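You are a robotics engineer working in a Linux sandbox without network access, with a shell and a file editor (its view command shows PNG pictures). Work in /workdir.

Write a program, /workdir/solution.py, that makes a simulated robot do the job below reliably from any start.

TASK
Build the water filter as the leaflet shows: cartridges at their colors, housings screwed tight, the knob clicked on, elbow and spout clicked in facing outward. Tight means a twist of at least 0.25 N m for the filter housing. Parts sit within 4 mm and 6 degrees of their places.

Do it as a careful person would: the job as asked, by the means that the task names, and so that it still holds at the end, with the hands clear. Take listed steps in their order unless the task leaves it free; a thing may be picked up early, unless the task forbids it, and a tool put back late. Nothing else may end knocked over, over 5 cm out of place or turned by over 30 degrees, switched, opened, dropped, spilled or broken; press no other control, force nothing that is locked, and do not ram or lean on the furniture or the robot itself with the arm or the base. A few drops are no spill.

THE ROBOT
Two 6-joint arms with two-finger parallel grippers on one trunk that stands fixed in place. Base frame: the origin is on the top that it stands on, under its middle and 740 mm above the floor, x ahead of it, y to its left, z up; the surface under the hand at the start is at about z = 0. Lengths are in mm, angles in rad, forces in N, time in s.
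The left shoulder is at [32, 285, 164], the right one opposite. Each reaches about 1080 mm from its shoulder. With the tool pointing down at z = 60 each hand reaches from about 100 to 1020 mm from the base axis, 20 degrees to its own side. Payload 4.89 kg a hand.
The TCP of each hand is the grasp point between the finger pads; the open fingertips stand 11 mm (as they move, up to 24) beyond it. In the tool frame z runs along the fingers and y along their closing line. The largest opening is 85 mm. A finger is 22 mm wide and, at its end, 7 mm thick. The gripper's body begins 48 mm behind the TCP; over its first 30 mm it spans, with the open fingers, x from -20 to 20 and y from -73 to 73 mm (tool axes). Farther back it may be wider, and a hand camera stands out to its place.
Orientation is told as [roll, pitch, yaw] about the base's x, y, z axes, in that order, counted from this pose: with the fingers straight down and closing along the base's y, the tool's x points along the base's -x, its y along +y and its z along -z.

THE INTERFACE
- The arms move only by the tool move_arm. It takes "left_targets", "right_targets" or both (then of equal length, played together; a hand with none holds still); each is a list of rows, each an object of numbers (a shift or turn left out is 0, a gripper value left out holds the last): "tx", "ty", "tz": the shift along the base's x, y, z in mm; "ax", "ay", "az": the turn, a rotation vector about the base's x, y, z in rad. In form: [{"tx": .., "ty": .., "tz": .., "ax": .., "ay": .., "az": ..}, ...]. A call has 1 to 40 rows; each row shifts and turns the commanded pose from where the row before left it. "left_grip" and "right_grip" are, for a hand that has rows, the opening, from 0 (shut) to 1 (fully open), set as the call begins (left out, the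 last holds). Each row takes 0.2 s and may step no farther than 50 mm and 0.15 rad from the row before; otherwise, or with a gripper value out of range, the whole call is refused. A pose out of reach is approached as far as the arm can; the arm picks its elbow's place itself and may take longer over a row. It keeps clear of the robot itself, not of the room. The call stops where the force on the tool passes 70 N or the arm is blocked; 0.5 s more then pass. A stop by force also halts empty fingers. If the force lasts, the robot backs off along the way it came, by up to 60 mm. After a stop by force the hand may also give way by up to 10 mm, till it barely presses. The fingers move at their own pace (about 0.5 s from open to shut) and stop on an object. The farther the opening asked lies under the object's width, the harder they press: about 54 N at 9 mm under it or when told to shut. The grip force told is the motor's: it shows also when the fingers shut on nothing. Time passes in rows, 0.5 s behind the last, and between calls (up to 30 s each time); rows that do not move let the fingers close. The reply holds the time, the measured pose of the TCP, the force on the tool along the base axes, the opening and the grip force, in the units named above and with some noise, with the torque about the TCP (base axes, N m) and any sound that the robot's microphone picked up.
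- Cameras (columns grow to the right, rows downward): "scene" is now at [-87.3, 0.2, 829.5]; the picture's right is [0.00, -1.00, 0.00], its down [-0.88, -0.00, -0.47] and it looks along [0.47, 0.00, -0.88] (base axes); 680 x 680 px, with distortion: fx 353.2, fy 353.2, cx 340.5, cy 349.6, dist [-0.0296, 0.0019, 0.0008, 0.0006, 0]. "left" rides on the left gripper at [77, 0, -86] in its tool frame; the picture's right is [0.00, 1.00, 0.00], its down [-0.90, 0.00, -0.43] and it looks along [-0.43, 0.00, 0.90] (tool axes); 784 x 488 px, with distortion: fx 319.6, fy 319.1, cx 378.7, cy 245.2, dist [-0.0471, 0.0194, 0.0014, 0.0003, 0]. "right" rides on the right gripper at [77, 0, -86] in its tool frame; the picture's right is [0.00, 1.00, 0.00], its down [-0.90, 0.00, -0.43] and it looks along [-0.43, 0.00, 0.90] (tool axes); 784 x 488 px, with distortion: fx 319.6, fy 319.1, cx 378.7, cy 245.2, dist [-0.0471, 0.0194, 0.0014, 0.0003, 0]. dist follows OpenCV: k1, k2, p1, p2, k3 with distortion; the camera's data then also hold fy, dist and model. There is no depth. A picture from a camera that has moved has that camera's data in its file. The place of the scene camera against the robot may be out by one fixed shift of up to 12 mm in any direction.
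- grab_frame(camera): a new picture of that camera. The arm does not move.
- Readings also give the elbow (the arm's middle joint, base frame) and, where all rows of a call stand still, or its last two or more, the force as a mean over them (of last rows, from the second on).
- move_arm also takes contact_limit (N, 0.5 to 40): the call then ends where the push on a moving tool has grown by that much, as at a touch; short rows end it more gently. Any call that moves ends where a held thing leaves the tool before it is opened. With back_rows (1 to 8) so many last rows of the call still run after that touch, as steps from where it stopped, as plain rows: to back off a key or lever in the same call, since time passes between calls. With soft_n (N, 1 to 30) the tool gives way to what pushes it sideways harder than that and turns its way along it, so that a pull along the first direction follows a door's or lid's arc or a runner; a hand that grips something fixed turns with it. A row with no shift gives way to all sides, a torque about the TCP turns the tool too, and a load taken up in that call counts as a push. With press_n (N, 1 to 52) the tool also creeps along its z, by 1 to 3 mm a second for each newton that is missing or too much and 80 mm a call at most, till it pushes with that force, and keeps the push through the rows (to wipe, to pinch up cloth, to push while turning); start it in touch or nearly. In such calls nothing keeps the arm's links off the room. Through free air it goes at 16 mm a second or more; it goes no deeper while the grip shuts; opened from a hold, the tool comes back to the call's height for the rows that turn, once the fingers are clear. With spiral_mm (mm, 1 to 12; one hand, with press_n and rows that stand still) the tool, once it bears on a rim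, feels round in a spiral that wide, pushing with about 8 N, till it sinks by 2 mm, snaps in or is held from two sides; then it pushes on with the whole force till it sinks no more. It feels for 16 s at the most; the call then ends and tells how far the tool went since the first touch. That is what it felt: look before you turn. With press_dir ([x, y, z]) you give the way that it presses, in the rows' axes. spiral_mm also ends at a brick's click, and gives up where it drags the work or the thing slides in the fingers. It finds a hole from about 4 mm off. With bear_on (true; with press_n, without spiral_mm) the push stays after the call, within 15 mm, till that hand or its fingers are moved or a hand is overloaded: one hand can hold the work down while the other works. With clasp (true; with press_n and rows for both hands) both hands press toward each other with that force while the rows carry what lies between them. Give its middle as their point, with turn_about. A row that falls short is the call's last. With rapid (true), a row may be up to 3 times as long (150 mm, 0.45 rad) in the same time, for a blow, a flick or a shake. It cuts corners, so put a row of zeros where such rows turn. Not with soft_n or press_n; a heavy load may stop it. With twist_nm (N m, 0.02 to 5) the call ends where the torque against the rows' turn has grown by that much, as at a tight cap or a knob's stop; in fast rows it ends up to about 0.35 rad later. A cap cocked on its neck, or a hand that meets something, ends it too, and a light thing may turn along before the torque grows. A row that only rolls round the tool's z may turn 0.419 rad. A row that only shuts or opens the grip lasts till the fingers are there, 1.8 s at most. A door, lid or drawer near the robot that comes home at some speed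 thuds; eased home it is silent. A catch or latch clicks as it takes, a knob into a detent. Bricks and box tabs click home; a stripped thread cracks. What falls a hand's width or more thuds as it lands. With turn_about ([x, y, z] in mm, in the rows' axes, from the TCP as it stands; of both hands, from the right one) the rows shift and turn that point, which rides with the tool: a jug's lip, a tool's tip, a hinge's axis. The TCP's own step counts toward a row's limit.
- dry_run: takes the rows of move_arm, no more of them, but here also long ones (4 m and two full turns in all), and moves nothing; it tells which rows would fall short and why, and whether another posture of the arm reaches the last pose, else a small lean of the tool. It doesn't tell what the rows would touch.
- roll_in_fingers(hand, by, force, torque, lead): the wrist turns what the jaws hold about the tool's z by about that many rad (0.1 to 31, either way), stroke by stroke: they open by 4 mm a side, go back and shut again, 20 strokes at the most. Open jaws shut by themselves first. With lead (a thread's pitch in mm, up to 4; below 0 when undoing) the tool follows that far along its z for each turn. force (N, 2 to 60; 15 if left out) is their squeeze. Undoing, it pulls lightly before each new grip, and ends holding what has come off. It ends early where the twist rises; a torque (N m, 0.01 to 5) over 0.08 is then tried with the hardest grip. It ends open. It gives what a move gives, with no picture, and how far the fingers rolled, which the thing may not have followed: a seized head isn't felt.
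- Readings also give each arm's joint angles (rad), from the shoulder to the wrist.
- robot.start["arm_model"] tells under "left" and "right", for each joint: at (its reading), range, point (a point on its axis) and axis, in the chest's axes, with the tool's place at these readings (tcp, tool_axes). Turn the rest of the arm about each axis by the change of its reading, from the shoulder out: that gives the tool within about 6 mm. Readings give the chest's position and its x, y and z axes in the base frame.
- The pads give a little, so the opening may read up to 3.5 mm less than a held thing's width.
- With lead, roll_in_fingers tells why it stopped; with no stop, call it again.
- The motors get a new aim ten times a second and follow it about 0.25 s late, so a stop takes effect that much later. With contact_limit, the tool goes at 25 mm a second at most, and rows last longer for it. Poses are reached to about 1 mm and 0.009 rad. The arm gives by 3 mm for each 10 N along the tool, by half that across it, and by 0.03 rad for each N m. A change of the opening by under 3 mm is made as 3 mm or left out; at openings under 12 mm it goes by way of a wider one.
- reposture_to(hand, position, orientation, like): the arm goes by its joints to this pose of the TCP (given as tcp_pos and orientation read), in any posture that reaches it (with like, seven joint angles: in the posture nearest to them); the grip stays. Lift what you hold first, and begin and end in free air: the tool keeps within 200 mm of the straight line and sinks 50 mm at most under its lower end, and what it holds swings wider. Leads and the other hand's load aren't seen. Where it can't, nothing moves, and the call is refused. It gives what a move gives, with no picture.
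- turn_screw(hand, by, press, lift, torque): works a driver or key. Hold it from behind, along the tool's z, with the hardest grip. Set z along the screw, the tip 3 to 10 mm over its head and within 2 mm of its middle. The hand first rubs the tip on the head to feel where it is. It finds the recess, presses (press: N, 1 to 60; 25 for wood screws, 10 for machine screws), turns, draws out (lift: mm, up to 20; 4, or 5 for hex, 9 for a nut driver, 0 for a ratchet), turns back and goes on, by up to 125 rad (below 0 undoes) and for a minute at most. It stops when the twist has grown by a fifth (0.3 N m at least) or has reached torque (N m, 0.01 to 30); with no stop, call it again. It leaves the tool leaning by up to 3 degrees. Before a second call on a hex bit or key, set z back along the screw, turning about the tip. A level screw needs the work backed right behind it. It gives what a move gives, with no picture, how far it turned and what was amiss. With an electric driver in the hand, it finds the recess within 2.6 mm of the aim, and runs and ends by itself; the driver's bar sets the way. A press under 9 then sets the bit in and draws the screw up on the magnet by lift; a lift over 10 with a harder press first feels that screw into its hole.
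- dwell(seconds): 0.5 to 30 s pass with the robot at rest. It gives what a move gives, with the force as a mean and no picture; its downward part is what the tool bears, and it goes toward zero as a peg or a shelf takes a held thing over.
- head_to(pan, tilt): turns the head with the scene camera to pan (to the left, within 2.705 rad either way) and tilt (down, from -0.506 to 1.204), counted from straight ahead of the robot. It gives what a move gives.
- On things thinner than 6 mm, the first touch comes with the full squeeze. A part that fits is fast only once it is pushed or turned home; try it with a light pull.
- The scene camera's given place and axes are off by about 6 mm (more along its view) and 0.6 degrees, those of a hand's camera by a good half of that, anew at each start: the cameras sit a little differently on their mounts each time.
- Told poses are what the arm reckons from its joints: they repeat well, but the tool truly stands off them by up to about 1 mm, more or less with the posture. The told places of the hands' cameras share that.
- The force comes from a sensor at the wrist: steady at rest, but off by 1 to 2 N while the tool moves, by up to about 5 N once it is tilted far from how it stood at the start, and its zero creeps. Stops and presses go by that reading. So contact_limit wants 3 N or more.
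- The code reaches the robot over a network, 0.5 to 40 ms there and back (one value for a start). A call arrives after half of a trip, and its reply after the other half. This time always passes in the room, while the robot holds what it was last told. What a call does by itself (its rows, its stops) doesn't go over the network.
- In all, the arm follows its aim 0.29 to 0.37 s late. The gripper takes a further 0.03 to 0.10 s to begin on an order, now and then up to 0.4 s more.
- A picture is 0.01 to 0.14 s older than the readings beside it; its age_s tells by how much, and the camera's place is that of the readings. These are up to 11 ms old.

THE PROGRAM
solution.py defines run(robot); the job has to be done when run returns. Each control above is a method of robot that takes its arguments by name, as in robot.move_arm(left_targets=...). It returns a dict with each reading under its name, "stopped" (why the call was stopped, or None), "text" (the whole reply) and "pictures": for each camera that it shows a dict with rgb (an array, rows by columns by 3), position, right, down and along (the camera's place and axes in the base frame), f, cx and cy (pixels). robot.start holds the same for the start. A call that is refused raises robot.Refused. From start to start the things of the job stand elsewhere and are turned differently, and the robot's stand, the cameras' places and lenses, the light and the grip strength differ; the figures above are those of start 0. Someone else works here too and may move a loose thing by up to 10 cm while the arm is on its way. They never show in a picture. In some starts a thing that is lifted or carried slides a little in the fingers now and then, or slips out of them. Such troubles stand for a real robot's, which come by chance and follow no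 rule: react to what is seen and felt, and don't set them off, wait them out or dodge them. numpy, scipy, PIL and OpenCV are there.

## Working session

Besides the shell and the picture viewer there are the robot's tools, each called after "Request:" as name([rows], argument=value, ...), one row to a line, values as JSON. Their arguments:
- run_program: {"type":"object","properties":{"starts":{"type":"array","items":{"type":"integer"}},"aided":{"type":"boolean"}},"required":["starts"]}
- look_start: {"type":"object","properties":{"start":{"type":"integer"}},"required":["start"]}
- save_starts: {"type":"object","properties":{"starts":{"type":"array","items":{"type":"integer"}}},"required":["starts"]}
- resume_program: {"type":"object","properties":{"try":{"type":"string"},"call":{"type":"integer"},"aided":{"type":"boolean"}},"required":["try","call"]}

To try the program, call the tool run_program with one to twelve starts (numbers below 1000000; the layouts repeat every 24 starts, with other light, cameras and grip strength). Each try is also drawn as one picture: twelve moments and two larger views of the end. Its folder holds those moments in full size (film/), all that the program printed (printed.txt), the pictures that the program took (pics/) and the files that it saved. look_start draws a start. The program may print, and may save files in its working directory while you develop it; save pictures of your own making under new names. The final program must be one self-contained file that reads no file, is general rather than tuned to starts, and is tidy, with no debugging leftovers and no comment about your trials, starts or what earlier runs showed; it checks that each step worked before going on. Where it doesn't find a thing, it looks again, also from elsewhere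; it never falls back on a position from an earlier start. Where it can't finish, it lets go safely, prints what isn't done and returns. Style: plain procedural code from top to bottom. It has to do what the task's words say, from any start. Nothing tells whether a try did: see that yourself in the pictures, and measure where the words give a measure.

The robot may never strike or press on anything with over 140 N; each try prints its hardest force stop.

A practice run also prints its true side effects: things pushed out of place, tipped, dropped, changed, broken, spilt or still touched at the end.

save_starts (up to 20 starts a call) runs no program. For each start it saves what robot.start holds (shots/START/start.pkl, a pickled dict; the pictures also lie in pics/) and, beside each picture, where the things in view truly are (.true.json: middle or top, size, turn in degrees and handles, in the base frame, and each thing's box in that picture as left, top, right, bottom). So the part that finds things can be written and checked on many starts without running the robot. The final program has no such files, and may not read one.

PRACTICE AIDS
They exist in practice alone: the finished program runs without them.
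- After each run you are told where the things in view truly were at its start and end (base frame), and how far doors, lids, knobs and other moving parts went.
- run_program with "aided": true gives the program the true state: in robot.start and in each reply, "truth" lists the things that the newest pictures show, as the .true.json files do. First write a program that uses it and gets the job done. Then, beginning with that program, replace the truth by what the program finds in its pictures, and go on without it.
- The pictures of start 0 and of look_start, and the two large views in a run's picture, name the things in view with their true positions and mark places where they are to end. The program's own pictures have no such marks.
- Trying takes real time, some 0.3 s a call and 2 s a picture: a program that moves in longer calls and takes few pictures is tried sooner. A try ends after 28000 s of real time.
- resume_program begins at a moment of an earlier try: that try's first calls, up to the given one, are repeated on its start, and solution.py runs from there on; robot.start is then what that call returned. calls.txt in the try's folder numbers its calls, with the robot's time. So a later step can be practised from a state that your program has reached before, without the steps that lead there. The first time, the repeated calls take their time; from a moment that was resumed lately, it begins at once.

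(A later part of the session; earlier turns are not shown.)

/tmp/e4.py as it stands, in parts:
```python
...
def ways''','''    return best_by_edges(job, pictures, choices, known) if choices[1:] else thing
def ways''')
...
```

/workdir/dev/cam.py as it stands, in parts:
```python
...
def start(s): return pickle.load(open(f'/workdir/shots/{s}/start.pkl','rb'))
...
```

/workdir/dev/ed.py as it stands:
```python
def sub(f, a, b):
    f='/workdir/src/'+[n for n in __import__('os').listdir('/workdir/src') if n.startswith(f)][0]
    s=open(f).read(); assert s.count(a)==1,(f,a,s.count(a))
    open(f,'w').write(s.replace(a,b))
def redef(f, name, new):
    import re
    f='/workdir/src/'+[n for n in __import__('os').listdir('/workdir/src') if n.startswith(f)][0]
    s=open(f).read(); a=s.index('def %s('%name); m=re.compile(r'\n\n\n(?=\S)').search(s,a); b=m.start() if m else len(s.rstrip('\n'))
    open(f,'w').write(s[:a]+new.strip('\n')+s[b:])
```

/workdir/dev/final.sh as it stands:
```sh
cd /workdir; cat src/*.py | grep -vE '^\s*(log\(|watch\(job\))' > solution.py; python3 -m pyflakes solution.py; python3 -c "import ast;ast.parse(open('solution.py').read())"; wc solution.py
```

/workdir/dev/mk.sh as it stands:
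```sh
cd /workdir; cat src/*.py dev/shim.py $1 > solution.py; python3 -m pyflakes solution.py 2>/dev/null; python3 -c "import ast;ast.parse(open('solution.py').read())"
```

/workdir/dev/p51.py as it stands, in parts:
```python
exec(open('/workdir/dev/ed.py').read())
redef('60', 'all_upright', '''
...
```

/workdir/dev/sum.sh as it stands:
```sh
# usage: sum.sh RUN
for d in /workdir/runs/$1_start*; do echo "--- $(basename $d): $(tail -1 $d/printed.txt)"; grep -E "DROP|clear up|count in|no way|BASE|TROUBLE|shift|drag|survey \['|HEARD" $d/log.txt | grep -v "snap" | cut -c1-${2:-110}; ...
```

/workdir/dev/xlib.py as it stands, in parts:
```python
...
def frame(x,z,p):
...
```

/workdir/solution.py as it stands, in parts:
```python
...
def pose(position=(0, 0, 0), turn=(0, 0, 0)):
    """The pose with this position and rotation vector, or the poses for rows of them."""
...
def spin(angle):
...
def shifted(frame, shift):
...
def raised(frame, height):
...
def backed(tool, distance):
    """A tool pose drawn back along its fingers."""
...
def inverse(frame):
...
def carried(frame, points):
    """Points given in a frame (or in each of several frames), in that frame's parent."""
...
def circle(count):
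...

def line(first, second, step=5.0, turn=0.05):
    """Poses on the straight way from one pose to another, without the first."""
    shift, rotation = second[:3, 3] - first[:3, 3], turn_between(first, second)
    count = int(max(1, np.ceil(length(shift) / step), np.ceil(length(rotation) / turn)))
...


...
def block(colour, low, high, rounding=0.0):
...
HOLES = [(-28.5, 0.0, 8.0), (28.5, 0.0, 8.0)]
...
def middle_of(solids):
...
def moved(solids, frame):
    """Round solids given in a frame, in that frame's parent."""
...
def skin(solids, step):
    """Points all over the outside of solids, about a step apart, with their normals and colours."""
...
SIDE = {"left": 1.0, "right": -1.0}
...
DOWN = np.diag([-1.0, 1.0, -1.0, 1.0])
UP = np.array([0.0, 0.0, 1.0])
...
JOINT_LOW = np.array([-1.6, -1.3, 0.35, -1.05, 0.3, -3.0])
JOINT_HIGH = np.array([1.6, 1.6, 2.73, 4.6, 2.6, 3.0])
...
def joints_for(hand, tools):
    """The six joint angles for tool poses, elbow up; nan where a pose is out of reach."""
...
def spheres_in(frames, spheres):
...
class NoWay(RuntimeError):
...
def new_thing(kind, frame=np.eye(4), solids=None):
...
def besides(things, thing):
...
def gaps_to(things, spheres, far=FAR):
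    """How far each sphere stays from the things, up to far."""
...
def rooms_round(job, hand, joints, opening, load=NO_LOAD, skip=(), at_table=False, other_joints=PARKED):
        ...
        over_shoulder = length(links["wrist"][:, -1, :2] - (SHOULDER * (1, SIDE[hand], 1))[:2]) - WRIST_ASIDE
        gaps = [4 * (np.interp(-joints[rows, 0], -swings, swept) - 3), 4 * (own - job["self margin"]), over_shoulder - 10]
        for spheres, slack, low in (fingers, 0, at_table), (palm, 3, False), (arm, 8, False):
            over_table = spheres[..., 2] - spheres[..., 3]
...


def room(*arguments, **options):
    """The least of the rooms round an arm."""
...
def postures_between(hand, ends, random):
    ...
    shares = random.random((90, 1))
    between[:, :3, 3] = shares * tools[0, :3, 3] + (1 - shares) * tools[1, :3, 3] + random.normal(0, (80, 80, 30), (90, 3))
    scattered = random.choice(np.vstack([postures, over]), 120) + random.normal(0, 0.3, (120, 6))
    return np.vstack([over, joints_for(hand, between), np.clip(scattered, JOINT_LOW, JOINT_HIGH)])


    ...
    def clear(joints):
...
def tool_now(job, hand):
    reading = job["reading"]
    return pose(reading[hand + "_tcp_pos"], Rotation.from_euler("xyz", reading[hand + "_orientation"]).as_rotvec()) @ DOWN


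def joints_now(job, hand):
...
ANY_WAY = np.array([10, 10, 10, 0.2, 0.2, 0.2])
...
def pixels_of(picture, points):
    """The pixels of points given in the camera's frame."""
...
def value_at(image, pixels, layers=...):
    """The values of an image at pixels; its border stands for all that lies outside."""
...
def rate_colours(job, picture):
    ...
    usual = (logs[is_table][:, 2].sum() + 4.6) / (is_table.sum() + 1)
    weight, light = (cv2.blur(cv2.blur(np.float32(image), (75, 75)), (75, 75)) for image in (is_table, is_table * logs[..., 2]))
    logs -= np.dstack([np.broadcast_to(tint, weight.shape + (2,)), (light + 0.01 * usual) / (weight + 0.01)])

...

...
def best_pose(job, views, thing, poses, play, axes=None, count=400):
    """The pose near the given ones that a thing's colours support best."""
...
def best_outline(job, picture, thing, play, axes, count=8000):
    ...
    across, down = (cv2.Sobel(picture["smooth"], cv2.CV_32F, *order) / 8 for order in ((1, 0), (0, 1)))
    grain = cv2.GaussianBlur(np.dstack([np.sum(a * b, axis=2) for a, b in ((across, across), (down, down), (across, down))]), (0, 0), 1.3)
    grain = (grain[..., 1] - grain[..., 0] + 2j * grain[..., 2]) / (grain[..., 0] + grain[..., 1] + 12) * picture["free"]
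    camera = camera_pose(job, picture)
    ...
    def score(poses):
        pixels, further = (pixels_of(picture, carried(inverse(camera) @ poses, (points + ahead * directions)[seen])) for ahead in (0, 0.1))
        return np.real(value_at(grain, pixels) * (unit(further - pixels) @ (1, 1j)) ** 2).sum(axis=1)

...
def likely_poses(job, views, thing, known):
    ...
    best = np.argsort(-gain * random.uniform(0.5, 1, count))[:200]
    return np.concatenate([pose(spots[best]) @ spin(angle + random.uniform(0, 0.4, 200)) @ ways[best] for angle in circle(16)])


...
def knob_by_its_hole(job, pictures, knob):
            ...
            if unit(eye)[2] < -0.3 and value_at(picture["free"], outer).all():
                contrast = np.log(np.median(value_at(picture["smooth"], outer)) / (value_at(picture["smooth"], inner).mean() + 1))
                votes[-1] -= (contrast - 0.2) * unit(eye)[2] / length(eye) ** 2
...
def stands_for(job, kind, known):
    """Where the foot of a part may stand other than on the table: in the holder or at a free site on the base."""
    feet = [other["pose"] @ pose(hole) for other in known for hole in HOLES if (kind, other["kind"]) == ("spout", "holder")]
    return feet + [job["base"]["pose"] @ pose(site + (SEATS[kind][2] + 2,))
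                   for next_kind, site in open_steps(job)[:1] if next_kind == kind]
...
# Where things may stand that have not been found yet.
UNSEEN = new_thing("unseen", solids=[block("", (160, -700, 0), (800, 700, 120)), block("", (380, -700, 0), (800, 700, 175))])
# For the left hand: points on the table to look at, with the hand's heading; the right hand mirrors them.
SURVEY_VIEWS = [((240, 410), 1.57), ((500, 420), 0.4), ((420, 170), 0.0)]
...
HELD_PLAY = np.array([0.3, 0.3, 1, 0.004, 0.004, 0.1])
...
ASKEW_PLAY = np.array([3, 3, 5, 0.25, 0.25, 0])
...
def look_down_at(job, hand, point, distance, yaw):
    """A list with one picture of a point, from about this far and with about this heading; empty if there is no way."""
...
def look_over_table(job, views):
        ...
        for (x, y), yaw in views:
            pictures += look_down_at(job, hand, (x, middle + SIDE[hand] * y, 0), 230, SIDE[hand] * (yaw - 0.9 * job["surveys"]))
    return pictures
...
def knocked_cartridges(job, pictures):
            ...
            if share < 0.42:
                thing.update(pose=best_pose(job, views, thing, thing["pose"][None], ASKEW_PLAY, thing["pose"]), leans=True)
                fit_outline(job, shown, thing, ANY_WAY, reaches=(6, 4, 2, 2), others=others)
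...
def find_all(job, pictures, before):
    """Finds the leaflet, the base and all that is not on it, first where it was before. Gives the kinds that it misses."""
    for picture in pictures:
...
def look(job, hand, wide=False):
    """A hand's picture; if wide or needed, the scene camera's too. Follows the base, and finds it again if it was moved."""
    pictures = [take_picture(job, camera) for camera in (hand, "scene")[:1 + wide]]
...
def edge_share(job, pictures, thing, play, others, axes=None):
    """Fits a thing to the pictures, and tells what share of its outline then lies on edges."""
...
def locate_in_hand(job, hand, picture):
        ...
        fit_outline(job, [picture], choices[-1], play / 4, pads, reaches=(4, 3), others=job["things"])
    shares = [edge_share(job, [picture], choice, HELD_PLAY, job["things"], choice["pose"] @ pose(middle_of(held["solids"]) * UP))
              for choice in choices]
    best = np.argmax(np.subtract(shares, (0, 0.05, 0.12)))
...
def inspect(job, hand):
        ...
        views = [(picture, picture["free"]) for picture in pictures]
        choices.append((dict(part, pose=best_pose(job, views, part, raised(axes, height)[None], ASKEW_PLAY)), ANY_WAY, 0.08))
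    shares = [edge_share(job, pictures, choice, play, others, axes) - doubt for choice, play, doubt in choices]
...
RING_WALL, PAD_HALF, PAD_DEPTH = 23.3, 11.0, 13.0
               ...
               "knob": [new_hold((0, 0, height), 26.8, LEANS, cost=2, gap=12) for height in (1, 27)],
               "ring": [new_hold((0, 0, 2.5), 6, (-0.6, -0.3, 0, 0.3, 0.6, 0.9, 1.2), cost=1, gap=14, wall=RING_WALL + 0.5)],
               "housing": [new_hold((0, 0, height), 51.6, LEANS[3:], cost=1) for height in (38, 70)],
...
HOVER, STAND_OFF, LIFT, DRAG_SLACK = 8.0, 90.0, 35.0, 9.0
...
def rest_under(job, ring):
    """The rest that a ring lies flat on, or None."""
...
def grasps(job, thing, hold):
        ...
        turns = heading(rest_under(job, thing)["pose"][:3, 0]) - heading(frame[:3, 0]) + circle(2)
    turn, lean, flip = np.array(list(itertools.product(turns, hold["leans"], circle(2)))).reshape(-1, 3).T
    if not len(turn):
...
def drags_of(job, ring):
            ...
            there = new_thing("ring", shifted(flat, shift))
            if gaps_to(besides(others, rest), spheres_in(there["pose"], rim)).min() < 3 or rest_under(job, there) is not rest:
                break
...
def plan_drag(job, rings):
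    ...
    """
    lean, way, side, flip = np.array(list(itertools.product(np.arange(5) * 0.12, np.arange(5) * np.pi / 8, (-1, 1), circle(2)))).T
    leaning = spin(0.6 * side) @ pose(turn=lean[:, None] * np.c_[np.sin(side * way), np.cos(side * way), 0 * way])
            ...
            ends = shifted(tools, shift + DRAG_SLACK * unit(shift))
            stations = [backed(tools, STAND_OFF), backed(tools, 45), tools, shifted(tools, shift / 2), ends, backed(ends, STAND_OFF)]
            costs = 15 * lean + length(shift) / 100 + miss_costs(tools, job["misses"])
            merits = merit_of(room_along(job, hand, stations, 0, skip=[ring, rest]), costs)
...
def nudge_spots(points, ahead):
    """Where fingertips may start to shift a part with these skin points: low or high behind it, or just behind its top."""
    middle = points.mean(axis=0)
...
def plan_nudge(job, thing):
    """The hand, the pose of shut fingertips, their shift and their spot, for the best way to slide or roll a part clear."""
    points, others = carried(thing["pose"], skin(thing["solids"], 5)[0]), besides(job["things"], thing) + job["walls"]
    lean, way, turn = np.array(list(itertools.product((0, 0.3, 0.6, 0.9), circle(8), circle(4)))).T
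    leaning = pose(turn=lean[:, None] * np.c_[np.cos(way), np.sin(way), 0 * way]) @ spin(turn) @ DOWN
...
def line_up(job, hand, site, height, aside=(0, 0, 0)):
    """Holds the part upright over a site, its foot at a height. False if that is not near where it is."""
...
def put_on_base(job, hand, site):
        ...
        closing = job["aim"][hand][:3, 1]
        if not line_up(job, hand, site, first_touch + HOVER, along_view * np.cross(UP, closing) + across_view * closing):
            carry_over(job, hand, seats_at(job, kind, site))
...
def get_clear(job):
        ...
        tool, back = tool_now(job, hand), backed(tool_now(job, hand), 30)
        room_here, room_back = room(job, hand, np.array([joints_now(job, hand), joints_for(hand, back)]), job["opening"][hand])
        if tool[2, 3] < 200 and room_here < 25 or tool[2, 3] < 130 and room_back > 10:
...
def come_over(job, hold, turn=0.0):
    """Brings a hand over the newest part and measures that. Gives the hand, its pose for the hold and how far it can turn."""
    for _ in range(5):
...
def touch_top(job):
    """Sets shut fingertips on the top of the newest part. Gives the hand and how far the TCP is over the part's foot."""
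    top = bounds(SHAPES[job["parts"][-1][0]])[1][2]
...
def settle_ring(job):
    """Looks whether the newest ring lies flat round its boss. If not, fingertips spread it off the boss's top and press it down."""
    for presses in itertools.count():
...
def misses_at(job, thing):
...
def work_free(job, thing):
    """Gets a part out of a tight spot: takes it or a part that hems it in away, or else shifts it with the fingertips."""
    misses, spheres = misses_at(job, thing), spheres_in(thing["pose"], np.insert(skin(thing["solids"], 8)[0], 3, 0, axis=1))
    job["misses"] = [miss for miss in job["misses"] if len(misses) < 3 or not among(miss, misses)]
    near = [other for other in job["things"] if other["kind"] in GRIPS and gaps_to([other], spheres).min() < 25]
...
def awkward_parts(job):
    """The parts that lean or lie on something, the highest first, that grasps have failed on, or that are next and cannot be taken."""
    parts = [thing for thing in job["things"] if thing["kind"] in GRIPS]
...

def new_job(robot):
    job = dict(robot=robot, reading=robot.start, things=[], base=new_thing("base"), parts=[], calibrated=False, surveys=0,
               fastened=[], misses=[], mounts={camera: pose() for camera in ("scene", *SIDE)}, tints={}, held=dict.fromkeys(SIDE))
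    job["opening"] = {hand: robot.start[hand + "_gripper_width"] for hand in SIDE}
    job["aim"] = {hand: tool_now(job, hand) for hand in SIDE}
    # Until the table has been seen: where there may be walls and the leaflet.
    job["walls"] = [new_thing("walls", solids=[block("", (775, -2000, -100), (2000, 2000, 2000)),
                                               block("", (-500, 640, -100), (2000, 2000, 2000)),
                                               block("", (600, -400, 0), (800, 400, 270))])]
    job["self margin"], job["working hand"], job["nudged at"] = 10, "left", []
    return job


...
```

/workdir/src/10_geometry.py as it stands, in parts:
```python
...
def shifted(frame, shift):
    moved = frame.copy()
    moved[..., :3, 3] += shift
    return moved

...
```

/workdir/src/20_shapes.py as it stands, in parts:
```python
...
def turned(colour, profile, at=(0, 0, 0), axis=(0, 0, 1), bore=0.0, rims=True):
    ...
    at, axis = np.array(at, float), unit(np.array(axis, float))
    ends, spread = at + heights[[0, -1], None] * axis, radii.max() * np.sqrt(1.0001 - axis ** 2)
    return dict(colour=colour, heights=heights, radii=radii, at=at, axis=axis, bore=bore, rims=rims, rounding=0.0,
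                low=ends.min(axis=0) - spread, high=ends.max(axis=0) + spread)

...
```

```bash
cd /workdir && cat > /tmp/p4.py <<'EOF'
exec(open('/workdir/dev/ed.py').read())
sub('40', '''        gaps = [4 * (np.interp(-joints[rows, 0], -swings, swept) - 3), 4 * (own - job["self margin"]), over_shoulder - 10]
''', '''        under_shoulder = np.interp(-joints[rows, 0], -swings, swept)
        gaps = [4 * (under_shoulder - 3), 4 * (own - job["self margin"]), over_shoulder - 10]
''')
sub('40', '''    between[:, :3, 3] = shares * tools[0, :3, 3] + (1 - shares) * tools[1, :3, 3] + random.normal(0, (80, 80, 30), (90, 3))
    scattered = random.choice(np.vstack([postures, over]), 120) + random.normal(0, 0.3, (120, 6))
    return np.vstack([over, joints_for(hand, between), np.clip(scattered, JOINT_LOW, JOINT_HIGH)])''',
'''    between[:, :3, 3] = random.normal(shares * tools[0, :3, 3] + (1 - shares) * tools[1, :3, 3], (80, 80, 30))
    others = random.normal(random.choice(np.vstack([postures, over]), 120), 0.3)
    return np.vstack([over, joints_for(hand, between), np.clip(others, JOINT_LOW, JOINT_HIGH)])''')
sub('40', '''    reading = job["reading"]
    return pose(reading[hand + "_tcp_pos"], Rotation.from_euler("xyz", reading[hand + "_orientation"]).as_rotvec()) @ DOWN''',
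'''    turn = Rotation.from_euler("xyz", job["reading"][hand + "_orientation"]).as_rotvec()
    return pose(job["reading"][hand + "_tcp_pos"], turn) @ DOWN''')
sub('55', '''    weight, light = (cv2.blur(cv2.blur(np.float32(image), (75, 75)), (75, 75)) for image in (is_table, is_table * logs[..., 2]))''',
'''    weight, light = (cv2.blur(cv2.blur(np.float32(image), (75, 75)), (75, 75))
                     for image in (is_table, is_table * logs[..., 2]))''')
sub('55', '''    grain = cv2.GaussianBlur(np.dstack([np.sum(a * b, axis=2) for a, b in ((across, across), (down, down), (across, down))]), (0, 0), 1.3)
    grain = (grain[..., 1] - grain[..., 0] + 2j * grain[..., 2]) / (grain[..., 0] + grain[..., 1] + 12) * picture["free"]''',
'''    xx, yy, xy = (cv2.GaussianBlur(np.sum(a * b, axis=2), (0, 0), 1.3)
                  for a, b in ((across, across), (down, down), (across, down)))
    # The direction of the edges as a complex number of twice its angle, so that it has no sign.
    grain = (yy - xx + 2j * xy) / (xx + yy + 12) * picture["free"]''')
sub('55', '''        pixels, further = (pixels_of(picture, carried(inverse(camera) @ poses, (points + ahead * directions)[seen])) for ahead in (0, 0.1))''',
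'''        pixels, further = (pixels_of(picture, carried(inverse(camera) @ poses, (points + ahead * directions)[seen]))
                           for ahead in (0, 0.1))''')
sub('55', '''    return np.concatenate([pose(spots[best]) @ spin(angle + random.uniform(0, 0.4, 200)) @ ways[best] for angle in circle(16)])''',
'''    return np.concatenate([pose(spots[best]) @ spin(angle + random.uniform(0, 0.4, 200)) @ ways[best]
                           for angle in circle(16)])''')
sub('55', '''                contrast = np.log(np.median(value_at(picture["smooth"], outer)) / (value_at(picture["smooth"], inner).mean() + 1))''',
'''                rim, middle = value_at(picture["smooth"], outer), value_at(picture["smooth"], inner)
                contrast = np.log(np.median(rim) / (middle.mean() + 1))''')
sub('55', '''    feet = [other["pose"] @ pose(hole) for other in known for hole in HOLES if (kind, other["kind"]) == ("spout", "holder")]''',
'''    feet = [other["pose"] @ pose(hole) for other in known for hole in HOLES
            if (kind, other["kind"]) == ("spout", "holder")]''')
sub('60', '''solids=[block("", (160, -700, 0), (800, 700, 120)), block("", (380''', '''solids=[block("", (160, -700, 0), (800, 700, 120)),
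                                     block("", (380''')
sub('60', '''            pictures += look_down_at(job, hand, (x, middle + SIDE[hand] * y, 0), 230, SIDE[hand] * (yaw - 0.9 * job["surveys"]))''',
'''            point = x, middle + SIDE[hand] * y, 0
            pictures += look_down_at(job, hand, point, 230, SIDE[hand] * (yaw - 0.9 * job["surveys"]))''')
sub('60', '''                thing.update(pose=best_pose(job, views, thing, thing["pose"][None], ASKEW_PLAY, thing["pose"]), leans=True)''',
'''                askew = best_pose(job, views, thing, thing["pose"][None], ASKEW_PLAY, thing["pose"])
                thing.update(pose=askew, leans=True)''')
sub('60', '''Finds the leaflet, the base and all that is not on it, first where it was before. Gives the kinds that it misses.''',
'''Finds the leaflet, the base and all that is not on it, first where it was before. Gives the missing kinds.''')
sub('60', '''A hand's picture; if wide or needed, the scene camera's too. Follows the base, and finds it again if it was moved.''',
'''A hand's picture; if wide or needed, the scene camera's too. Keeps track of the base, which may be moved.''')
sub('60', '''    shares = [edge_share(job, [picture], choice, HELD_PLAY, job["things"], choice["pose"] @ pose(middle_of(held["solids"]) * UP))
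              for choice in choices]''', '''    middle = pose(middle_of(held["solids"]) * UP)
    shares = [edge_share(job, [picture], choice, HELD_PLAY, job["things"], choice["pose"] @ middle)
              for choice in choices]''')
sub('60', '''        choices.append((dict(part, pose=best_pose(job, views, part, raised(axes, height)[None], ASKEW_PLAY)), ANY_WAY, 0.08))''',
'''        askew = best_pose(job, views, part, raised(axes, height)[None], ASKEW_PLAY)
        choices.append((dict(part, pose=askew), ANY_WAY, 0.08))''')
sub('70', '''(-0.6, -0.3, 0, 0.3, 0.6, 0.9, 1.2), cost=1, gap=14, wall=RING_WALL + 0.5)],''', '''np.linspace(-0.6, 1.2, 7), cost=1, gap=14, wall=RING_WALL + 0.5)],''')
sub('70', '''            if gaps_to(besides(others, rest), spheres_in(there["pose"], rim)).min() < 3 or rest_under(job, there) is not rest:''',
'''            gap = gaps_to(besides(others, rest), spheres_in(there["pose"], rim)).min()
            if gap < 3 or rest_under(job, there) is not rest:''')
sub('10', '''def line(first''', '''def combinations(*choices):
    """Each combination of values once, as one array for each of the choices."""
    return np.array(list(itertools.product(*choices))).reshape(-1, len(choices)).T


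def line(first''')
sub('70', '''np.array(list(itertools.product(np.arange(5) * 0.12, np.arange(5) * np.pi / 8, (-1, 1), circle(2)))).T''', '''combinations(np.arange(5) * 0.12, np.arange(5) * np.pi / 8, (-1, 1), circle(2))''')
sub('70', '''np.array(list(itertools.product(turns, hold["leans"], circle(2)))).reshape(-1, 3).T''', '''combinations(turns, hold["leans"], circle(2))''')
sub('70', '''np.array(list(itertools.product((0, 0.3, 0.6, 0.9), circle(8), circle(4)))).T''', '''combinations((0, 0.3, 0.6, 0.9), circle(8), circle(4))''')
sub('70', '''            stations = [backed(tools, STAND_OFF), backed(tools, 45), tools, shifted(tools, shift / 2), ends, backed(ends, STAND_OFF)]''',
'''            stations = [backed(tools, STAND_OFF), backed(tools, 45), tools,
                        shifted(tools, shift / 2), ends, backed(ends, STAND_OFF)]''')
sub('70', '''Where fingertips may start to shift a part with these skin points: low or high behind it, or just behind its top.''',
'''Where fingertips may start to shift a part with these skin points: on its top, or low or high behind it.''')
sub('70', '''The hand, the pose of shut fingertips, their shift and their spot, for the best way to slide or roll a part clear.''',
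'''The hand, the pose of shut fingertips, their shift and their spot, for the best way to push a part clear.''')
sub('80', '''        if not line_up(job, hand, site, first_touch + HOVER, along_view * np.cross(UP, closing) + across_view * closing):''',
'''        aside = along_view * np.cross(UP, closing) + across_view * closing
        if not line_up(job, hand, site, first_touch + HOVER, aside):''')
sub('80', '''        room_here, room_back = room(job, hand, np.array([joints_now(job, hand), joints_for(hand, back)]), job["opening"][hand])''',
'''        joints = np.array([joints_now(job, hand), joints_for(hand, back)])
        room_here, room_back = room(job, hand, joints, job["opening"][hand])''')
sub('90', '''Brings a hand over the newest part and measures that. Gives the hand, its pose for the hold and how far it can turn.''',
'''Brings a hand over the newest part and measures that. Gives the hand, its pose for the hold and its reach.''')
sub('90', '''Sets shut fingertips on the top of the newest part. Gives the hand and how far the TCP is over the part's foot.''',
'''Sets shut fingertips on top of the newest part. Gives the hand and how far the TCP is over the part's foot.''')
sub('90', '''"""Looks whether the newest ring lies flat round its boss. If not, fingertips spread it off the boss's top and press it down."""''',
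'''"""Looks whether the newest ring lies flat. If not, fingertips spread it off the boss's top and press it down."""''')
sub('90', '''Gets a part out of a tight spot: takes it or a part that hems it in away, or else shifts it with the fingertips.''',
'''Gets a part out of a tight spot: takes away it or a part that hems it in, or shifts it with the fingertips.''')
sub('90', '''    misses, spheres = misses_at(job, thing), spheres_in(thing["pose"], np.insert(skin(thing["solids"], 8)[0], 3, 0, axis=1))
''', '''    misses = misses_at(job, thing)
    spheres = spheres_in(thing["pose"], np.insert(skin(thing["solids"], 8)[0], 3, 0, axis=1))
''')
sub('90', '''The parts that lean or lie on something, the highest first, that grasps have failed on, or that are next and cannot be taken.''',
'''The parts that lean, that grasps have failed on, or that are next and cannot be taken; the highest first.''')
redef('90', 'new_job', '''def new_job(robot):
    job = {"robot": robot, "reading": robot.start, "working hand": "left", "held": dict.fromkeys(SIDE),
           "opening": {hand: robot.start[hand + "_gripper_width"] for hand in SIDE}, "self margin": 10,
           "mounts": {camera: pose() for camera in ("scene", *SIDE)}, "tints": {}, "calibrated": False, "surveys": 0,
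           "things": [], "base": new_thing("base"), "parts": [], "fastened": [], "misses": [], "nudged at": []}
    job["aim"] = {hand: tool_now(job, hand) for hand in SIDE}
    # Until the table has been seen: where there may be walls and the leaflet.
    job["walls"] = [new_thing("walls", solids=[block("", (775, -2000, -100), (2000, 2000, 2000)),
                                               block("", (-500, 640, -100), (2000, 2000, 2000)),
                                               block("", (600, -400, 0), (800, 400, 270))])]
    return job
''')
EOF
python3 /tmp/p4.py; sed -i 's/python3 -m pyflakes solution.py; /python3 dev\/lint.py; /' dev/final.sh
cat > dev/lint.py <<'EOF'
import ast,builtins,collections
src=open('/workdir/solution.py').read();t=ast.parse(src)
loads=collections.Counter(n.id for n in ast.walk(t) if isinstance(n,ast.Name) and isinstance(n.ctx,ast.Load))
glob=set()
for n in t.body:
    if isinstance(n,(ast.FunctionDef,ast.ClassDef)):
        if n.name in glob: print('twice',n.name)
        glob.add(n.name)
    elif isinstance(n,(ast.Import,ast.ImportFrom)): glob|={(a.asname or a.name) for a in n.names}
    else: glob|={m.id for m in ast.walk(n) if isinstance(m,ast.Name) and isinstance(m.ctx,ast.Store)}
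print('unused globals',[g for g in glob if not loads[g]])
for f in t.body:
    if isinstance(f,ast.FunctionDef):
        st={m.id for m in ast.walk(f) if isinstance(m,ast.Name) and isinstance(m.ctx,ast.Store)}|{a.arg for a in ast.walk(f) if isinstance(a,ast.arg)}
        inner={m.name for m in ast.walk(f) if isinstance(m,(ast.FunctionDef,ast.ExceptHandler)) and m is not f}
        ld={m.id for m in ast.walk(f) if isinstance(m,ast.Name) and isinstance(m.ctx,ast.Load)}
        if st-ld-{'_'}: print(f.name,'unused',st-ld-{'_'})
        if ld-st-inner-glob-set(dir(builtins)): print(f.name,'undefined',ld-st-inner-glob-set(dir(builtins)))
        funcs={n.name for n in t.body if isinstance(n,ast.FunctionDef)}
        if st&funcs: print(f.name,'shadows',st&funcs)
print('long',[i+1 for i,l in enumerate(src.split('\n')) if len(l)>120])
EOF
sh dev/final.sh
```

```text
unused globals ['run']
shifted shadows {'moved'}
turned shadows {'spread'}
look_down_at shadows {'leaning'}
plan_drag shadows {'leaning'}
plan_nudge shadows {'leaning'}
long []
  2274  13838 112794 solution.py
```

```bash
cd /workdir && cat > /tmp/p5.py <<'EOF'
exec(open('/workdir/dev/ed.py').read())
sub('10', '''    moved = frame.copy()
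    moved[..., :3, 3] += shift
    return moved''', '''    frame = frame.copy()
    frame[..., :3, 3] += shift
    return frame''')
sub('20', 'ends, spread = at', 'ends, bulge = at')
sub('20', 'low=ends.min(axis=0) - spread, high=ends.max(axis=0) + spread', 'low=ends.min(axis=0) - bulge, high=ends.max(axis=0) + bulge')
import re
for f,names in (('60_looking',['look_down_at']),('70_grasps',['plan_drag','plan_nudge'])):
    p='/workdir/src/%s.py'%f;s=open(p).read()
    for n in names:
        i=s.index('def %s('%n);j=s.index('\n\n\ndef ',i)
        s=s[:i]+re.sub(r'\bleaning\b','tilted',s[i:j])+s[j:]
    open(p,'w').write(s)
EOF
python3 /tmp/p5.py; sh dev/final.sh; sh dev/mk.sh; df -h /workdir | tail -1; du -sh runs
```

```text
unused globals ['run']
long []
  2274  13838 112782 solution.py
/dev/vda        252G  4.9G   77G   7% /
3.0G	runs
```

Request:
run_program(starts=[200,201,202,203,204,205,206,207], aided=true)

```text
start 200: the program ran to its end; ended at 1368 s after 608 calls; force stops 0; side effects: none; picture: runs/054_start200/film.png
truly, at the start (base frame, mm): water filter base middle [276.0, -30.0, 33.0], turned -141.0 degrees; seal ring middle [155.0, -292.0, 15.0], turned -64.0 degrees; white filter cartridge middle [215.0, 268.0, 45.0], turned -78.0 degrees; seal ring middle [192.0, -368.0, 15.0], turned -64.0 degrees; black filter cartridge middle [200.0, 422.0, 45.0], turned 157.0 degrees; seal ring middle [229.0, -444.0, 15.0], turned -64.0 degrees; green filter cartridge middle [315.0, 337.0, 45.0], turned 85.0 degrees; filter housing middle [434.0, 244.0, 28.0], turned -130.0 degrees; filter housing middle [479.0, 379.0, 28.0], turned 122.0 degrees; filter housing middle [548.0, 264.0, 28.0], turned -64.0 degrees; inlet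 elbow middle [454.0, -238.0, 9.0], turned -15.0 degrees; flow knob middle [332.0, -258.0, 11.0], turned -162.0 degrees; filter spout middle [582.0, -399.0, 10.0], turned -58.0 degrees; spout holder middle [447.0, -345.0, 11.0], turned -90.0 degrees; water filter leaflet middle [621.0, -23.0, 133.0], turned -91.0 degrees; seal rest middle [192.0, -368.0, 6.0], turned -64.0 degrees
truly, at the end (base frame, mm): water filter base middle [275.0, -29.0, 33.0], turned -141.0 degrees; white filter cartridge middle [353.0, 33.0, 95.0], turned -21.0 degrees; black filter cartridge middle [282.0, -23.0, 95.0], turned -149.0 degrees; green filter cartridge middle [212.0, -79.0, 95.0], turned -91.0 degrees; filter housing middle [212.0, -79.0, 92.0], turned -68.0 degrees; filter housing middle [353.0, 33.0, 92.0], turned 91.0 degrees; filter housing middle [282.0, -23.0, 92.0], turned 122.0 degrees; inlet elbow middle [408.0, 78.0, 55.0], turned -142.0 degrees; flow knob middle [139.0, -103.0, 41.0], turned -27.0 degrees; filter spout middle [149.0, -160.0, 113.0], turned -141.0 degrees
The filter is built.

start 201: the program ran to its end; ended at 1553 s after 675 calls; force stops 0; side effects: none; picture: runs/054_start201/film.png
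truly, at the start (base frame, mm): water filter base middle [307.0, 6.0, 33.0], turned -27.0 degrees; seal ring middle [269.0, -214.0, 15.0], turned -107.0 degrees; white filter cartridge middle [351.0, 250.0, 45.0], turned 30.0 degrees; seal ring middle [245.0, -295.0, 15.0], turned -107.0 degrees; black filter cartridge middle [332.0, 447.0, 45.0], turned 112.0 degrees; seal ring middle [221.0, -376.0, 15.0], turned -107.0 degrees; green filter cartridge middle [250.0, 423.0, 45.0], turned -23.0 degrees; filter housing middle [455.0, 218.0, 28.0], turned 165.0 degrees; filter housing middle [346.0, 375.0, 57.0], turned -87.0 degrees; filter housing middle [468.0, 374.0, 28.0], turned -30.0 degrees; inlet elbow middle [500.0, -320.0, 9.0], turned 35.0 degrees; flow knob middle [396.0, -181.0, 11.0], turned 65.0 degrees; filter spout middle [402.0, -453.0, 10.0], turned -77.0 degrees; water filter leaflet middle [610.0, -52.0, 133.0], turned -89.0 degrees; spout holder middle [386.0, -356.0, 11.0], turned -76.0 degrees
truly, at the end (base frame, mm): water filter base middle [306.0, 5.0, 33.0], turned -28.0 degrees; seal ring middle [218.0, 52.0, 32.0], turned -95.0 degrees; white filter cartridge middle [217.0, 52.0, 95.0], turned -54.0 degrees; black filter cartridge middle [297.0, 9.0, 95.0], turned 94.0 degrees; seal ring middle [376.0, -31.0, 32.0], turned -100.0 degrees; green filter cartridge middle [377.0, -33.0, 95.0], turned 22.0 degrees; filter housing middle [377.0, -32.0, 92.0], turned -20.0 degrees; filter housing middle [218.0, 52.0, 92.0], turned 120.0 degrees; filter housing middle [297.0, 10.0, 92.0], turned 54.0 degrees; inlet elbow middle [155.0, 85.0, 55.0], turned -28.0 degrees; flow knob middle [428.0, -89.0, 41.0], turned 113.0 degrees; filter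 spout middle [476.0, -58.0, 113.0], turned -29.0 degrees
Trouble: the right arm was stopped on its way.
Trouble: the fingers missed the knob.
The filter is built.

start 202: the program ran to its end; ended at 1422 s after 586 calls; force stops 0; side effects: none; picture: runs/054_start202/film.png
truly, at the start (base frame, mm): water filter base middle [252.0, 68.0, 33.0], turned -122.0 degrees; seal ring middle [205.0, -182.0, 15.0], turned -97.0 degrees; white filter cartridge middle [184.0, 335.0, 45.0], turned -46.0 degrees; seal ring middle [195.0, -266.0, 15.0], turned -97.0 degrees; seal ring middle [186.0, -349.0, 15.0], turned -97.0 degrees; green filter cartridge middle [312.0, 350.0, 45.0], turned -176.0 degrees; filter housing middle [407.0, 367.0, 57.0], turned -89.0 degrees; filter housing middle [371.0, 444.0, 57.0], turned -89.0 degrees; filter housing middle [500.0, 414.0, 28.0], turned -77.0 degrees; inlet elbow middle [470.0, -265.0, 9.0], turned 74.0 degrees; flow knob middle [477.0, -35.0, 11.0], turned -90.0 degrees; filter spout middle [382.0, -247.0, 10.0], turned -178.0 degrees; water filter leaflet middle [641.0, 90.0, 133.0], turned -90.0 degrees; spout holder middle [353.0, -278.0, 11.0], turned -99.0 degrees
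truly, at the end (base frame, mm): water filter base middle [250.0, 71.0, 33.0], turned -122.0 degrees; white filter cartridge middle [303.0, 155.0, 95.0], turned 68.0 degrees; seal ring middle [255.0, 79.0, 32.0], turned 153.0 degrees; black filter cartridge middle [255.0, 79.0, 95.0], turned 132.0 degrees; green filter cartridge middle [208.0, 4.0, 95.0], turned -148.0 degrees; filter housing middle [255.0, 79.0, 92.0], turned 120.0 degrees; filter housing middle [303.0, 156.0, 92.0], turned 154.0 degrees; filter housing middle [207.0, 3.0, 92.0], turned -144.0 degrees; inlet elbow middle [341.0, 216.0, 55.0], turned -123.0 degrees; flow knob middle [147.0, -44.0, 41.0], turned 80.0 degrees; filter spout middle [174.0, -94.0, 113.0], turned -122.0 degrees
The filter is built.

start 203: the program ran to its end; ended at 1666 s after 714 calls; force stops 0; side effects: none; picture: runs/054_start203/film.png
truly, at the start (base frame, mm): water filter base middle [301.0, 101.0, 33.0], turned -67.0 degrees; seal ring middle [297.0, -143.0, 15.0], turned -99.0 degrees; white filter cartridge middle [237.0, 377.0, 45.0], turned -11.0 degrees; seal ring middle [283.0, -226.0, 15.0], turned -99.0 degrees; seal ring middle [270.0, -309.0, 15.0], turned -99.0 degrees; green filter cartridge middle [265.0, 458.0, 45.0], turned -58.0 degrees; filter housing middle [389.0, 362.0, 57.0], turned -81.0 degrees; filter housing middle [384.0, 495.0, 57.0], turned -115.0 degrees; filter housing middle [498.0, 438.0, 28.0], turned -94.0 degrees; inlet elbow middle [393.0, -358.0, 9.0], turned 59.0 degrees; flow knob middle [383.0, -242.0, 11.0], turned 80.0 degrees; filter spout middle [424.0, -399.0, 10.0], turned 39.0 degrees; water filter leaflet middle [571.0, 69.0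, 133.0], turned -93.0 degrees; spout holder middle [447.0, -245.0, 11.0], turned -90.0 degrees; seal rest middle [283.0, -226.0, 6.0], turned -99.0 degrees
truly, at the end (base frame, mm): water filter base middle [299.0, 102.0, 33.0], turned -68.0 degrees; seal ring middle [330.0, 29.0, 32.0], turned 175.0 degrees; white filter cartridge middle [261.0, 195.0, 95.0], turned 117.0 degrees; black filter cartridge middle [296.0, 111.0, 95.0], turned -150.0 degrees; green filter cartridge middle [330.0, 28.0, 95.0], turned -31.0 degrees; filter housing middle [295.0, 111.0, 92.0], turned 133.0 degrees; filter housing middle [261.0, 194.0, 92.0], turned 31.0 degrees; filter housing middle [330.0, 28.0, 92.0], turned -149.0 degrees; inlet elbow middle [234.0, 260.0, 55.0], turned -67.0 degrees; flow knob middle [333.0, -48.0, 41.0], turned 103.0 degrees; filter spout middle [390.0, -55.0, 113.0], turned -67.0 degrees
Trouble: the ring does not come up.
The filter is built.

start 204: the program ran to its end; ended at 1409 s after 590 calls; force stops 0; side effects: none; picture: runs/054_start204/film.png
truly, at the start (base frame, mm): water filter base middle [280.0, 139.0, 33.0], turned 35.0 degrees; seal ring middle [207.0, -160.0, 15.0], turned -127.0 degrees; seal ring middle [156.0, -227.0, 15.0], turned -127.0 degrees; seal ring middle [104.0, -294.0, 15.0], turned -127.0 degrees; green filter cartridge middle [297.0, 440.0, 45.0], turned -167.0 degrees; filter housing middle [319.0, 359.0, 28.0], turned -11.0 degrees; filter housing middle [371.0, 466.0, 57.0], turned -80.0 degrees; filter housing middle [435.0, 364.0, 28.0], turned 96.0 degrees; inlet elbow middle [642.0, -122.0, 9.0], turned -78.0 degrees; flow knob middle [442.0, -129.0, 11.0], turned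 71.0 degrees; filter spout middle [454.0, -334.0, 10.0], turned 74.0 degrees; spout holder middle [466.0, -248.0, 11.0], turned -104.0 degrees; water filter leaflet middle [614.0, 134.0, 133.0], turned -81.0 degrees
truly, at the end (base frame, mm): water filter base middle [281.0, 140.0, 33.0], turned 35.0 degrees; white filter cartridge middle [198.0, 82.0, 95.0], turned -27.0 degrees; seal ring middle [273.0, 135.0, 32.0], turned -123.0 degrees; black filter cartridge middle [273.0, 135.0, 95.0], turned 149.0 degrees; green filter cartridge middle [346.0, 185.0, 95.0], turned 42.0 degrees; filter housing middle [346.0, 186.0, 92.0], turned 30.0 degrees; filter housing middle [199.0, 82.0, 92.0], turned 152.0 degrees; filter housing middle [272.0, 134.0, 92.0], turned -16.0 degrees; inlet elbow middle [140.0, 42.0, 55.0], turned 34.0 degrees; flow knob middle [420.0, 206.0, 41.0], turned 35.0 degrees; filter spout middle [414.0, 263.0, 113.0], turned 35.0 degrees
The filter is built.

start 205: the program ran to its end; ended at 1563 s after 700 calls; force stops 0; side effects: none; picture: runs/054_start205/film.png
truly, at the start (base frame, mm): water filter base middle [246.0, -143.0, 33.0], turned 141.0 degrees; white filter cartridge middle [108.0, 88.0, 45.0], turned 120.0 degrees; black filter cartridge middle [189.0, 227.0, 45.0], turned 148.0 degrees; green filter cartridge middle [183.0, 320.0, 45.0], turned 57.0 degrees; filter housing middle [330.0, 198.0, 28.0], turned -61.0 degrees; filter housing middle [435.0, 277.0, 28.0], turned -95.0 degrees; filter housing middle [540.0, 235.0, 28.0], turned 75.0 degrees; inlet elbow middle [566.0, -395.0, 9.0], turned -78.0 degrees; flow knob middle [372.0, -333.0, 11.0], turned 94.0 degrees; filter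 spout middle [478.0, -435.0, 19.0], turned -163.0 degrees; water filter leaflet middle [579.0, -85.0, 133.0], turned -96.0 degrees; spout holder middle [447.0, -445.0, 11.0], turned -90.0 degrees
truly, at the end (base frame, mm): water filter base middle [245.0, -142.0, 33.0], turned 141.0 degrees; white filter cartridge middle [323.0, -205.0, 95.0], turned 63.0 degrees; black filter cartridge middle [252.0, -149.0, 95.0], turned -97.0 degrees; green filter cartridge middle [183.0, -92.0, 95.0], turned 140.0 degrees; filter housing middle [253.0, -148.0, 92.0], turned 46.0 degrees; filter housing middle [323.0, -205.0, 92.0], turned 44.0 degrees; filter housing middle [183.0, -92.0, 92.0], turned 46.0 degrees; flow knob middle [144.0, -26.0, 41.0], turned -150.0 degrees; filter spout middle [90.0, -48.0, 113.0], turned 144.0 degrees
The filter is built.

start 206: the program ran to its end; ended at 1380 s after 602 calls; force stops 0; side effects: none; picture: runs/054_start206/film.png
truly, at the start (base frame, mm): water filter base middle [332.0, 28.0, 33.0], turned 18.0 degrees; seal ring middle [349.0, -219.0, 15.0], turned -119.0 degrees; white filter cartridge middle [209.0, 194.0, 45.0], turned -127.0 degrees; seal ring middle [308.0, -293.0, 15.0], turned -119.0 degrees; black filter cartridge middle [370.0, 330.0, 45.0], turned -81.0 degrees; seal ring middle [268.0, -367.0, 15.0], turned -119.0 degrees; filter housing middle [463.0, 249.0, 28.0], turned 4.0 degrees; filter housing middle [365.0, 439.0, 57.0], turned -78.0 degrees; filter housing middle [498.0, 416.0, 28.0], turned -105.0 degrees; inlet elbow middle [535.0, -250.0, 9.0], turned 133.0 degrees; flow knob middle [487.0, -115.0, 11.0], turned -23.0 degrees; filter spout middle [487.0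, -406.0, 10.0], turned -44.0 degrees; water filter leaflet middle [641.0, 40.0, 133.0], turned -90.0 degrees; spout holder middle [447.0, -295.0, 11.0], turned -90.0 degrees; seal rest middle [308.0, -293.0, 6.0], turned -119.0 degrees
truly, at the end (base frame, mm): water filter base middle [332.0, 28.0, 33.0], turned 18.0 degrees; seal ring middle [323.0, 24.0, 32.0], turned -97.0 degrees; white filter cartridge middle [237.0, -2.0, 95.0], turned -117.0 degrees; seal ring middle [236.0, -1.0, 32.0], turned -66.0 degrees; black filter cartridge middle [323.0, 25.0, 95.0], turned -74.0 degrees; seal ring middle [409.0, 52.0, 32.0], turned 148.0 degrees; green filter cartridge middle [407.0, 52.0, 95.0], turned -19.0 degrees; filter housing middle [408.0, 53.0, 92.0], turned 56.0 degrees; filter housing middle [237.0, -2.0, 92.0], turned 12.0 degrees; filter housing middle [322.0, 25.0, 92.0], turned -17.0 degrees; inlet elbow middle [169.0, -24.0, 55.0], turned 17.0 degrees; flow knob middle [485.0, 50.0, 41.0], turned 17.0 degrees; filter spout middle [496.0, 106.0, 113.0], turned 18.0 degrees
The filter is built.

start 207: the program ran to its end; ended at 1369 s after 588 calls; force stops 0; side effects: none; picture: runs/054_start207/film.png
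truly, at the start (base frame, mm): water filter base middle [252.0, -41.0, 33.0], turned 17.0 degrees; seal ring middle [168.0, -266.0, 15.0], turned -53.0 degrees; white filter cartridge middle [301.0, 131.0, 45.0], turned -28.0 degrees; seal ring middle [218.0, -334.0, 15.0], turned -53.0 degrees; black filter cartridge middle [413.0, 349.0, 45.0], turned -156.0 degrees; seal ring middle [268.0, -402.0, 15.0], turned -53.0 degrees; green filter cartridge middle [155.0, 230.0, 45.0], turned -85.0 degrees; filter housing middle [436.0, 139.0, 28.0], turned 137.0 degrees; filter housing middle [285.0, 269.0, 28.0], turned -54.0 degrees; filter housing middle [447.0, 256.0, 28.0], turned 16.0 degrees; inlet elbow middle [387.0, -310.0, 9.0], turned 102.0 degrees; flow knob middle [387.0, -182.0, 11.0], turned -24.0 degrees; filter spout middle [415.0, -452.0, 10.0], turned -40.0 degrees; water filter leaflet middle [623.0, -129.0, 133.0], turned -93.0 degrees; spout holder middle [469.0, -449.0, 11.0], turned -106.0 degrees; seal rest middle [218.0, -334.0, 6.0], turned -53.0 degrees
truly, at the end (base frame, mm): water filter base middle [249.0, -40.0, 33.0], turned 17.0 degrees; seal ring middle [155.0, -69.0, 32.0], turned -176.0 degrees; white filter cartridge middle [153.0, -69.0, 95.0], turned 140.0 degrees; black filter cartridge middle [239.0, -43.0, 95.0], turned 39.0 degrees; green filter cartridge middle [325.0, -17.0, 95.0], turned -60.0 degrees; filter housing middle [240.0, -43.0, 92.0], turned -77.0 degrees; filter housing middle [154.0, -69.0, 92.0], turned -17.0 degrees; filter housing middle [326.0, -17.0, 92.0], turned -7.0 degrees; inlet elbow middle [86.0, -89.0, 55.0], turned 16.0 degrees; flow knob middle [403.0, -22.0, 41.0], turned -55.0 degrees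; filter spout middle [415.0, 34.0, 113.0], turned 16.0 degrees
Trouble: the housing is not where it was.
The filter is built.
```

```bash
cd /workdir && sh dev/sum.sh 054 170; echo; grep -H -E "facing|press|inspect spout" runs/054_start205/log.txt | cut -d: -f2 | cut -c1-170; grep "truth spout" runs/054_start205/log.txt | tail -5
```

```text
--- 054_start200: The filter is built.
  96 drag left [ 191.83 -367.87   12.03] [-26.3   53.93   0.  ] [ 0.03 -0.12 -0.99]
 143 drag left [ 228.59 -443.89   12.  ] [-65.76 134.82   0.  ] [-0.12 -0.21 -0.97]
--- 054_start201: The filter is built.
  33 shift spout -inf
  43 TROUBLE RuntimeError('the right arm was stopped on its way') | stopped in row 4 (right hand): the held thing left the tool; the commanded pose is now the measured on
 570 TROUBLE RuntimeError('the fingers missed the knob') | None [ 396.7 -181.7   27. ]
--- 054_start202: The filter is built.
  33 shift spout -inf
 236   no way left [257.24  76.18  50.04]
--- 054_start203: The filter is built.
  33 shift elbow -inf
  48 shift spout -inf
 121 TROUBLE RuntimeError('the ring does not come up') | stopped in row 8 (right hand): the held thing left the tool; the commanded pose is now the measured one [ 273.5 -
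--- 054_start204: The filter is built.
  39 shift elbow -inf
  56 shift spout 5.497630981056747
--- 054_start205: The filter is built.
  40 shift spout 4.83479189519916
--- 054_start206: The filter is built.
  33 shift elbow -inf
--- 054_start207: The filter is built.
 211 TROUBLE RuntimeError('the housing is not where it was') | None [538.3 283.  108.4]

  81 facing -43.5 -43
  90 facing -0.7 0
  96 press 20 True 31.27 [-8.9, -0.9, 20.8]
 571 press 20 False 30.24 [-2.5, -4.9, 20.2]
 572 press 35 True 29.14 [-5.0, -8.8, 34.8]
 628   inspect spout [0.6  0.58] [-0.1  -0.12 -0.96 -0.08 -0.11  2.4 ] [ 0.36  0.01 -2.12 -0.01 -0.17  2.47]
 628 facing -29.9 -27
 638   inspect spout [0.66 0.68] [-0.02 -0.05 -0.09  0.06 -0.36  1.84] [  0.16   0.05  -1.75   0.21  -0.01 -21.65]
 641   inspect spout [0.37 0.55] [-0.07 -0.15 -1.64  0.    0.66 -0.2 ] [-0.39  0.07 -4.54  0.21 -0.23 22.66]
 644   inspect spout [0.65 0.67] [-0.04 -0.16 -0.22 -0.09 -0.3   2.36] [-0.04  0.06 -2.23  0.13  0.19 -3.58]
 644 facing 3.0 0
 653   inspect spout [0.63 0.63] [ 0.02 -0.15 -0.15 -0.23 -0.28  3.14] [  0.23   0.02  -1.72   0.    -0.01 -11.1 ]
 656   inspect spout [0.55 0.57] [ 0.03 -0.05 -0.22 -0.15 -0.15  4.48] [ 0.05  0.01 -0.02 -0.13 -0.39  7.11]
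 656 facing 4.1 0
 666   inspect spout [0.51 0.52] [-0.09 -0.21 -0.37 -0.32 -0.14  2.61] [ -0.9   -0.25   2.51  -0.34  -0.41 -10.56]
 666 facing 11.9 1
 675   inspect spout [0.52 0.57] [-0.01 -0.13 -0.3  -0.42 -0.01  4.63] [-0.05  0.01 -0.93 -0.1   0.18  6.51]
 675 facing 1.4 8
 678   inspect spout [0.61 0.61] [ 0.03 -0.15 -0.07 -0.21 -0.25  2.68] [  0.07  -0.13  -0.9   -0.17  -0.1  -11.61]
 681   inspect spout [0.46 0.48] [ 0.26 -0.14 -0.76 -0.33 -0.27 -6.64] [  0.41   0.04  -0.23   0.22  -0.55 -19.31]
 684   inspect spout [0.39 0.52] [ 0.06 -0.27 -1.86 -0.44  0.47 -1.93] [-0.66  0.21 -5.63  0.15 -0.06 35.78]
 687   inspect spout [0.61 0.63] [ 0.06  0.03 -0.44  0.09 -0.28 -4.7 ] [  0.35   0.12  -2.53   0.15   0.   -12.93]
 690   inspect spout [0.6  0.59] [ 0.    0.04 -0.2   0.   -0.14  2.36] [ 0.21  0.15 -1.71  0.11  0.06  6.41]
 695 press 20 True 34.71 [-2.9, 3.9, 20.3]
 699   inspect spout [0.58 0.55] [ 0.22 -0.08  0.2  -0.65 -0.1   4.24] [-0.43 -0.01  1.98 -0.43  0.02 -7.58]
 681       truth spout [89.0, -48.0, 114.0] tilt 0 yaw 144.0
 684       truth spout [89.0, -48.0, 114.0] tilt 0 yaw 144.0
 687       truth spout [89.0, -48.0, 114.0] tilt 0 yaw 144.0
 690       truth spout [89.0, -48.0, 114.0] tilt 0 yaw 144.0
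 699       truth spout [90.0, -48.0, 113.0] tilt 0 yaw 144.0
```

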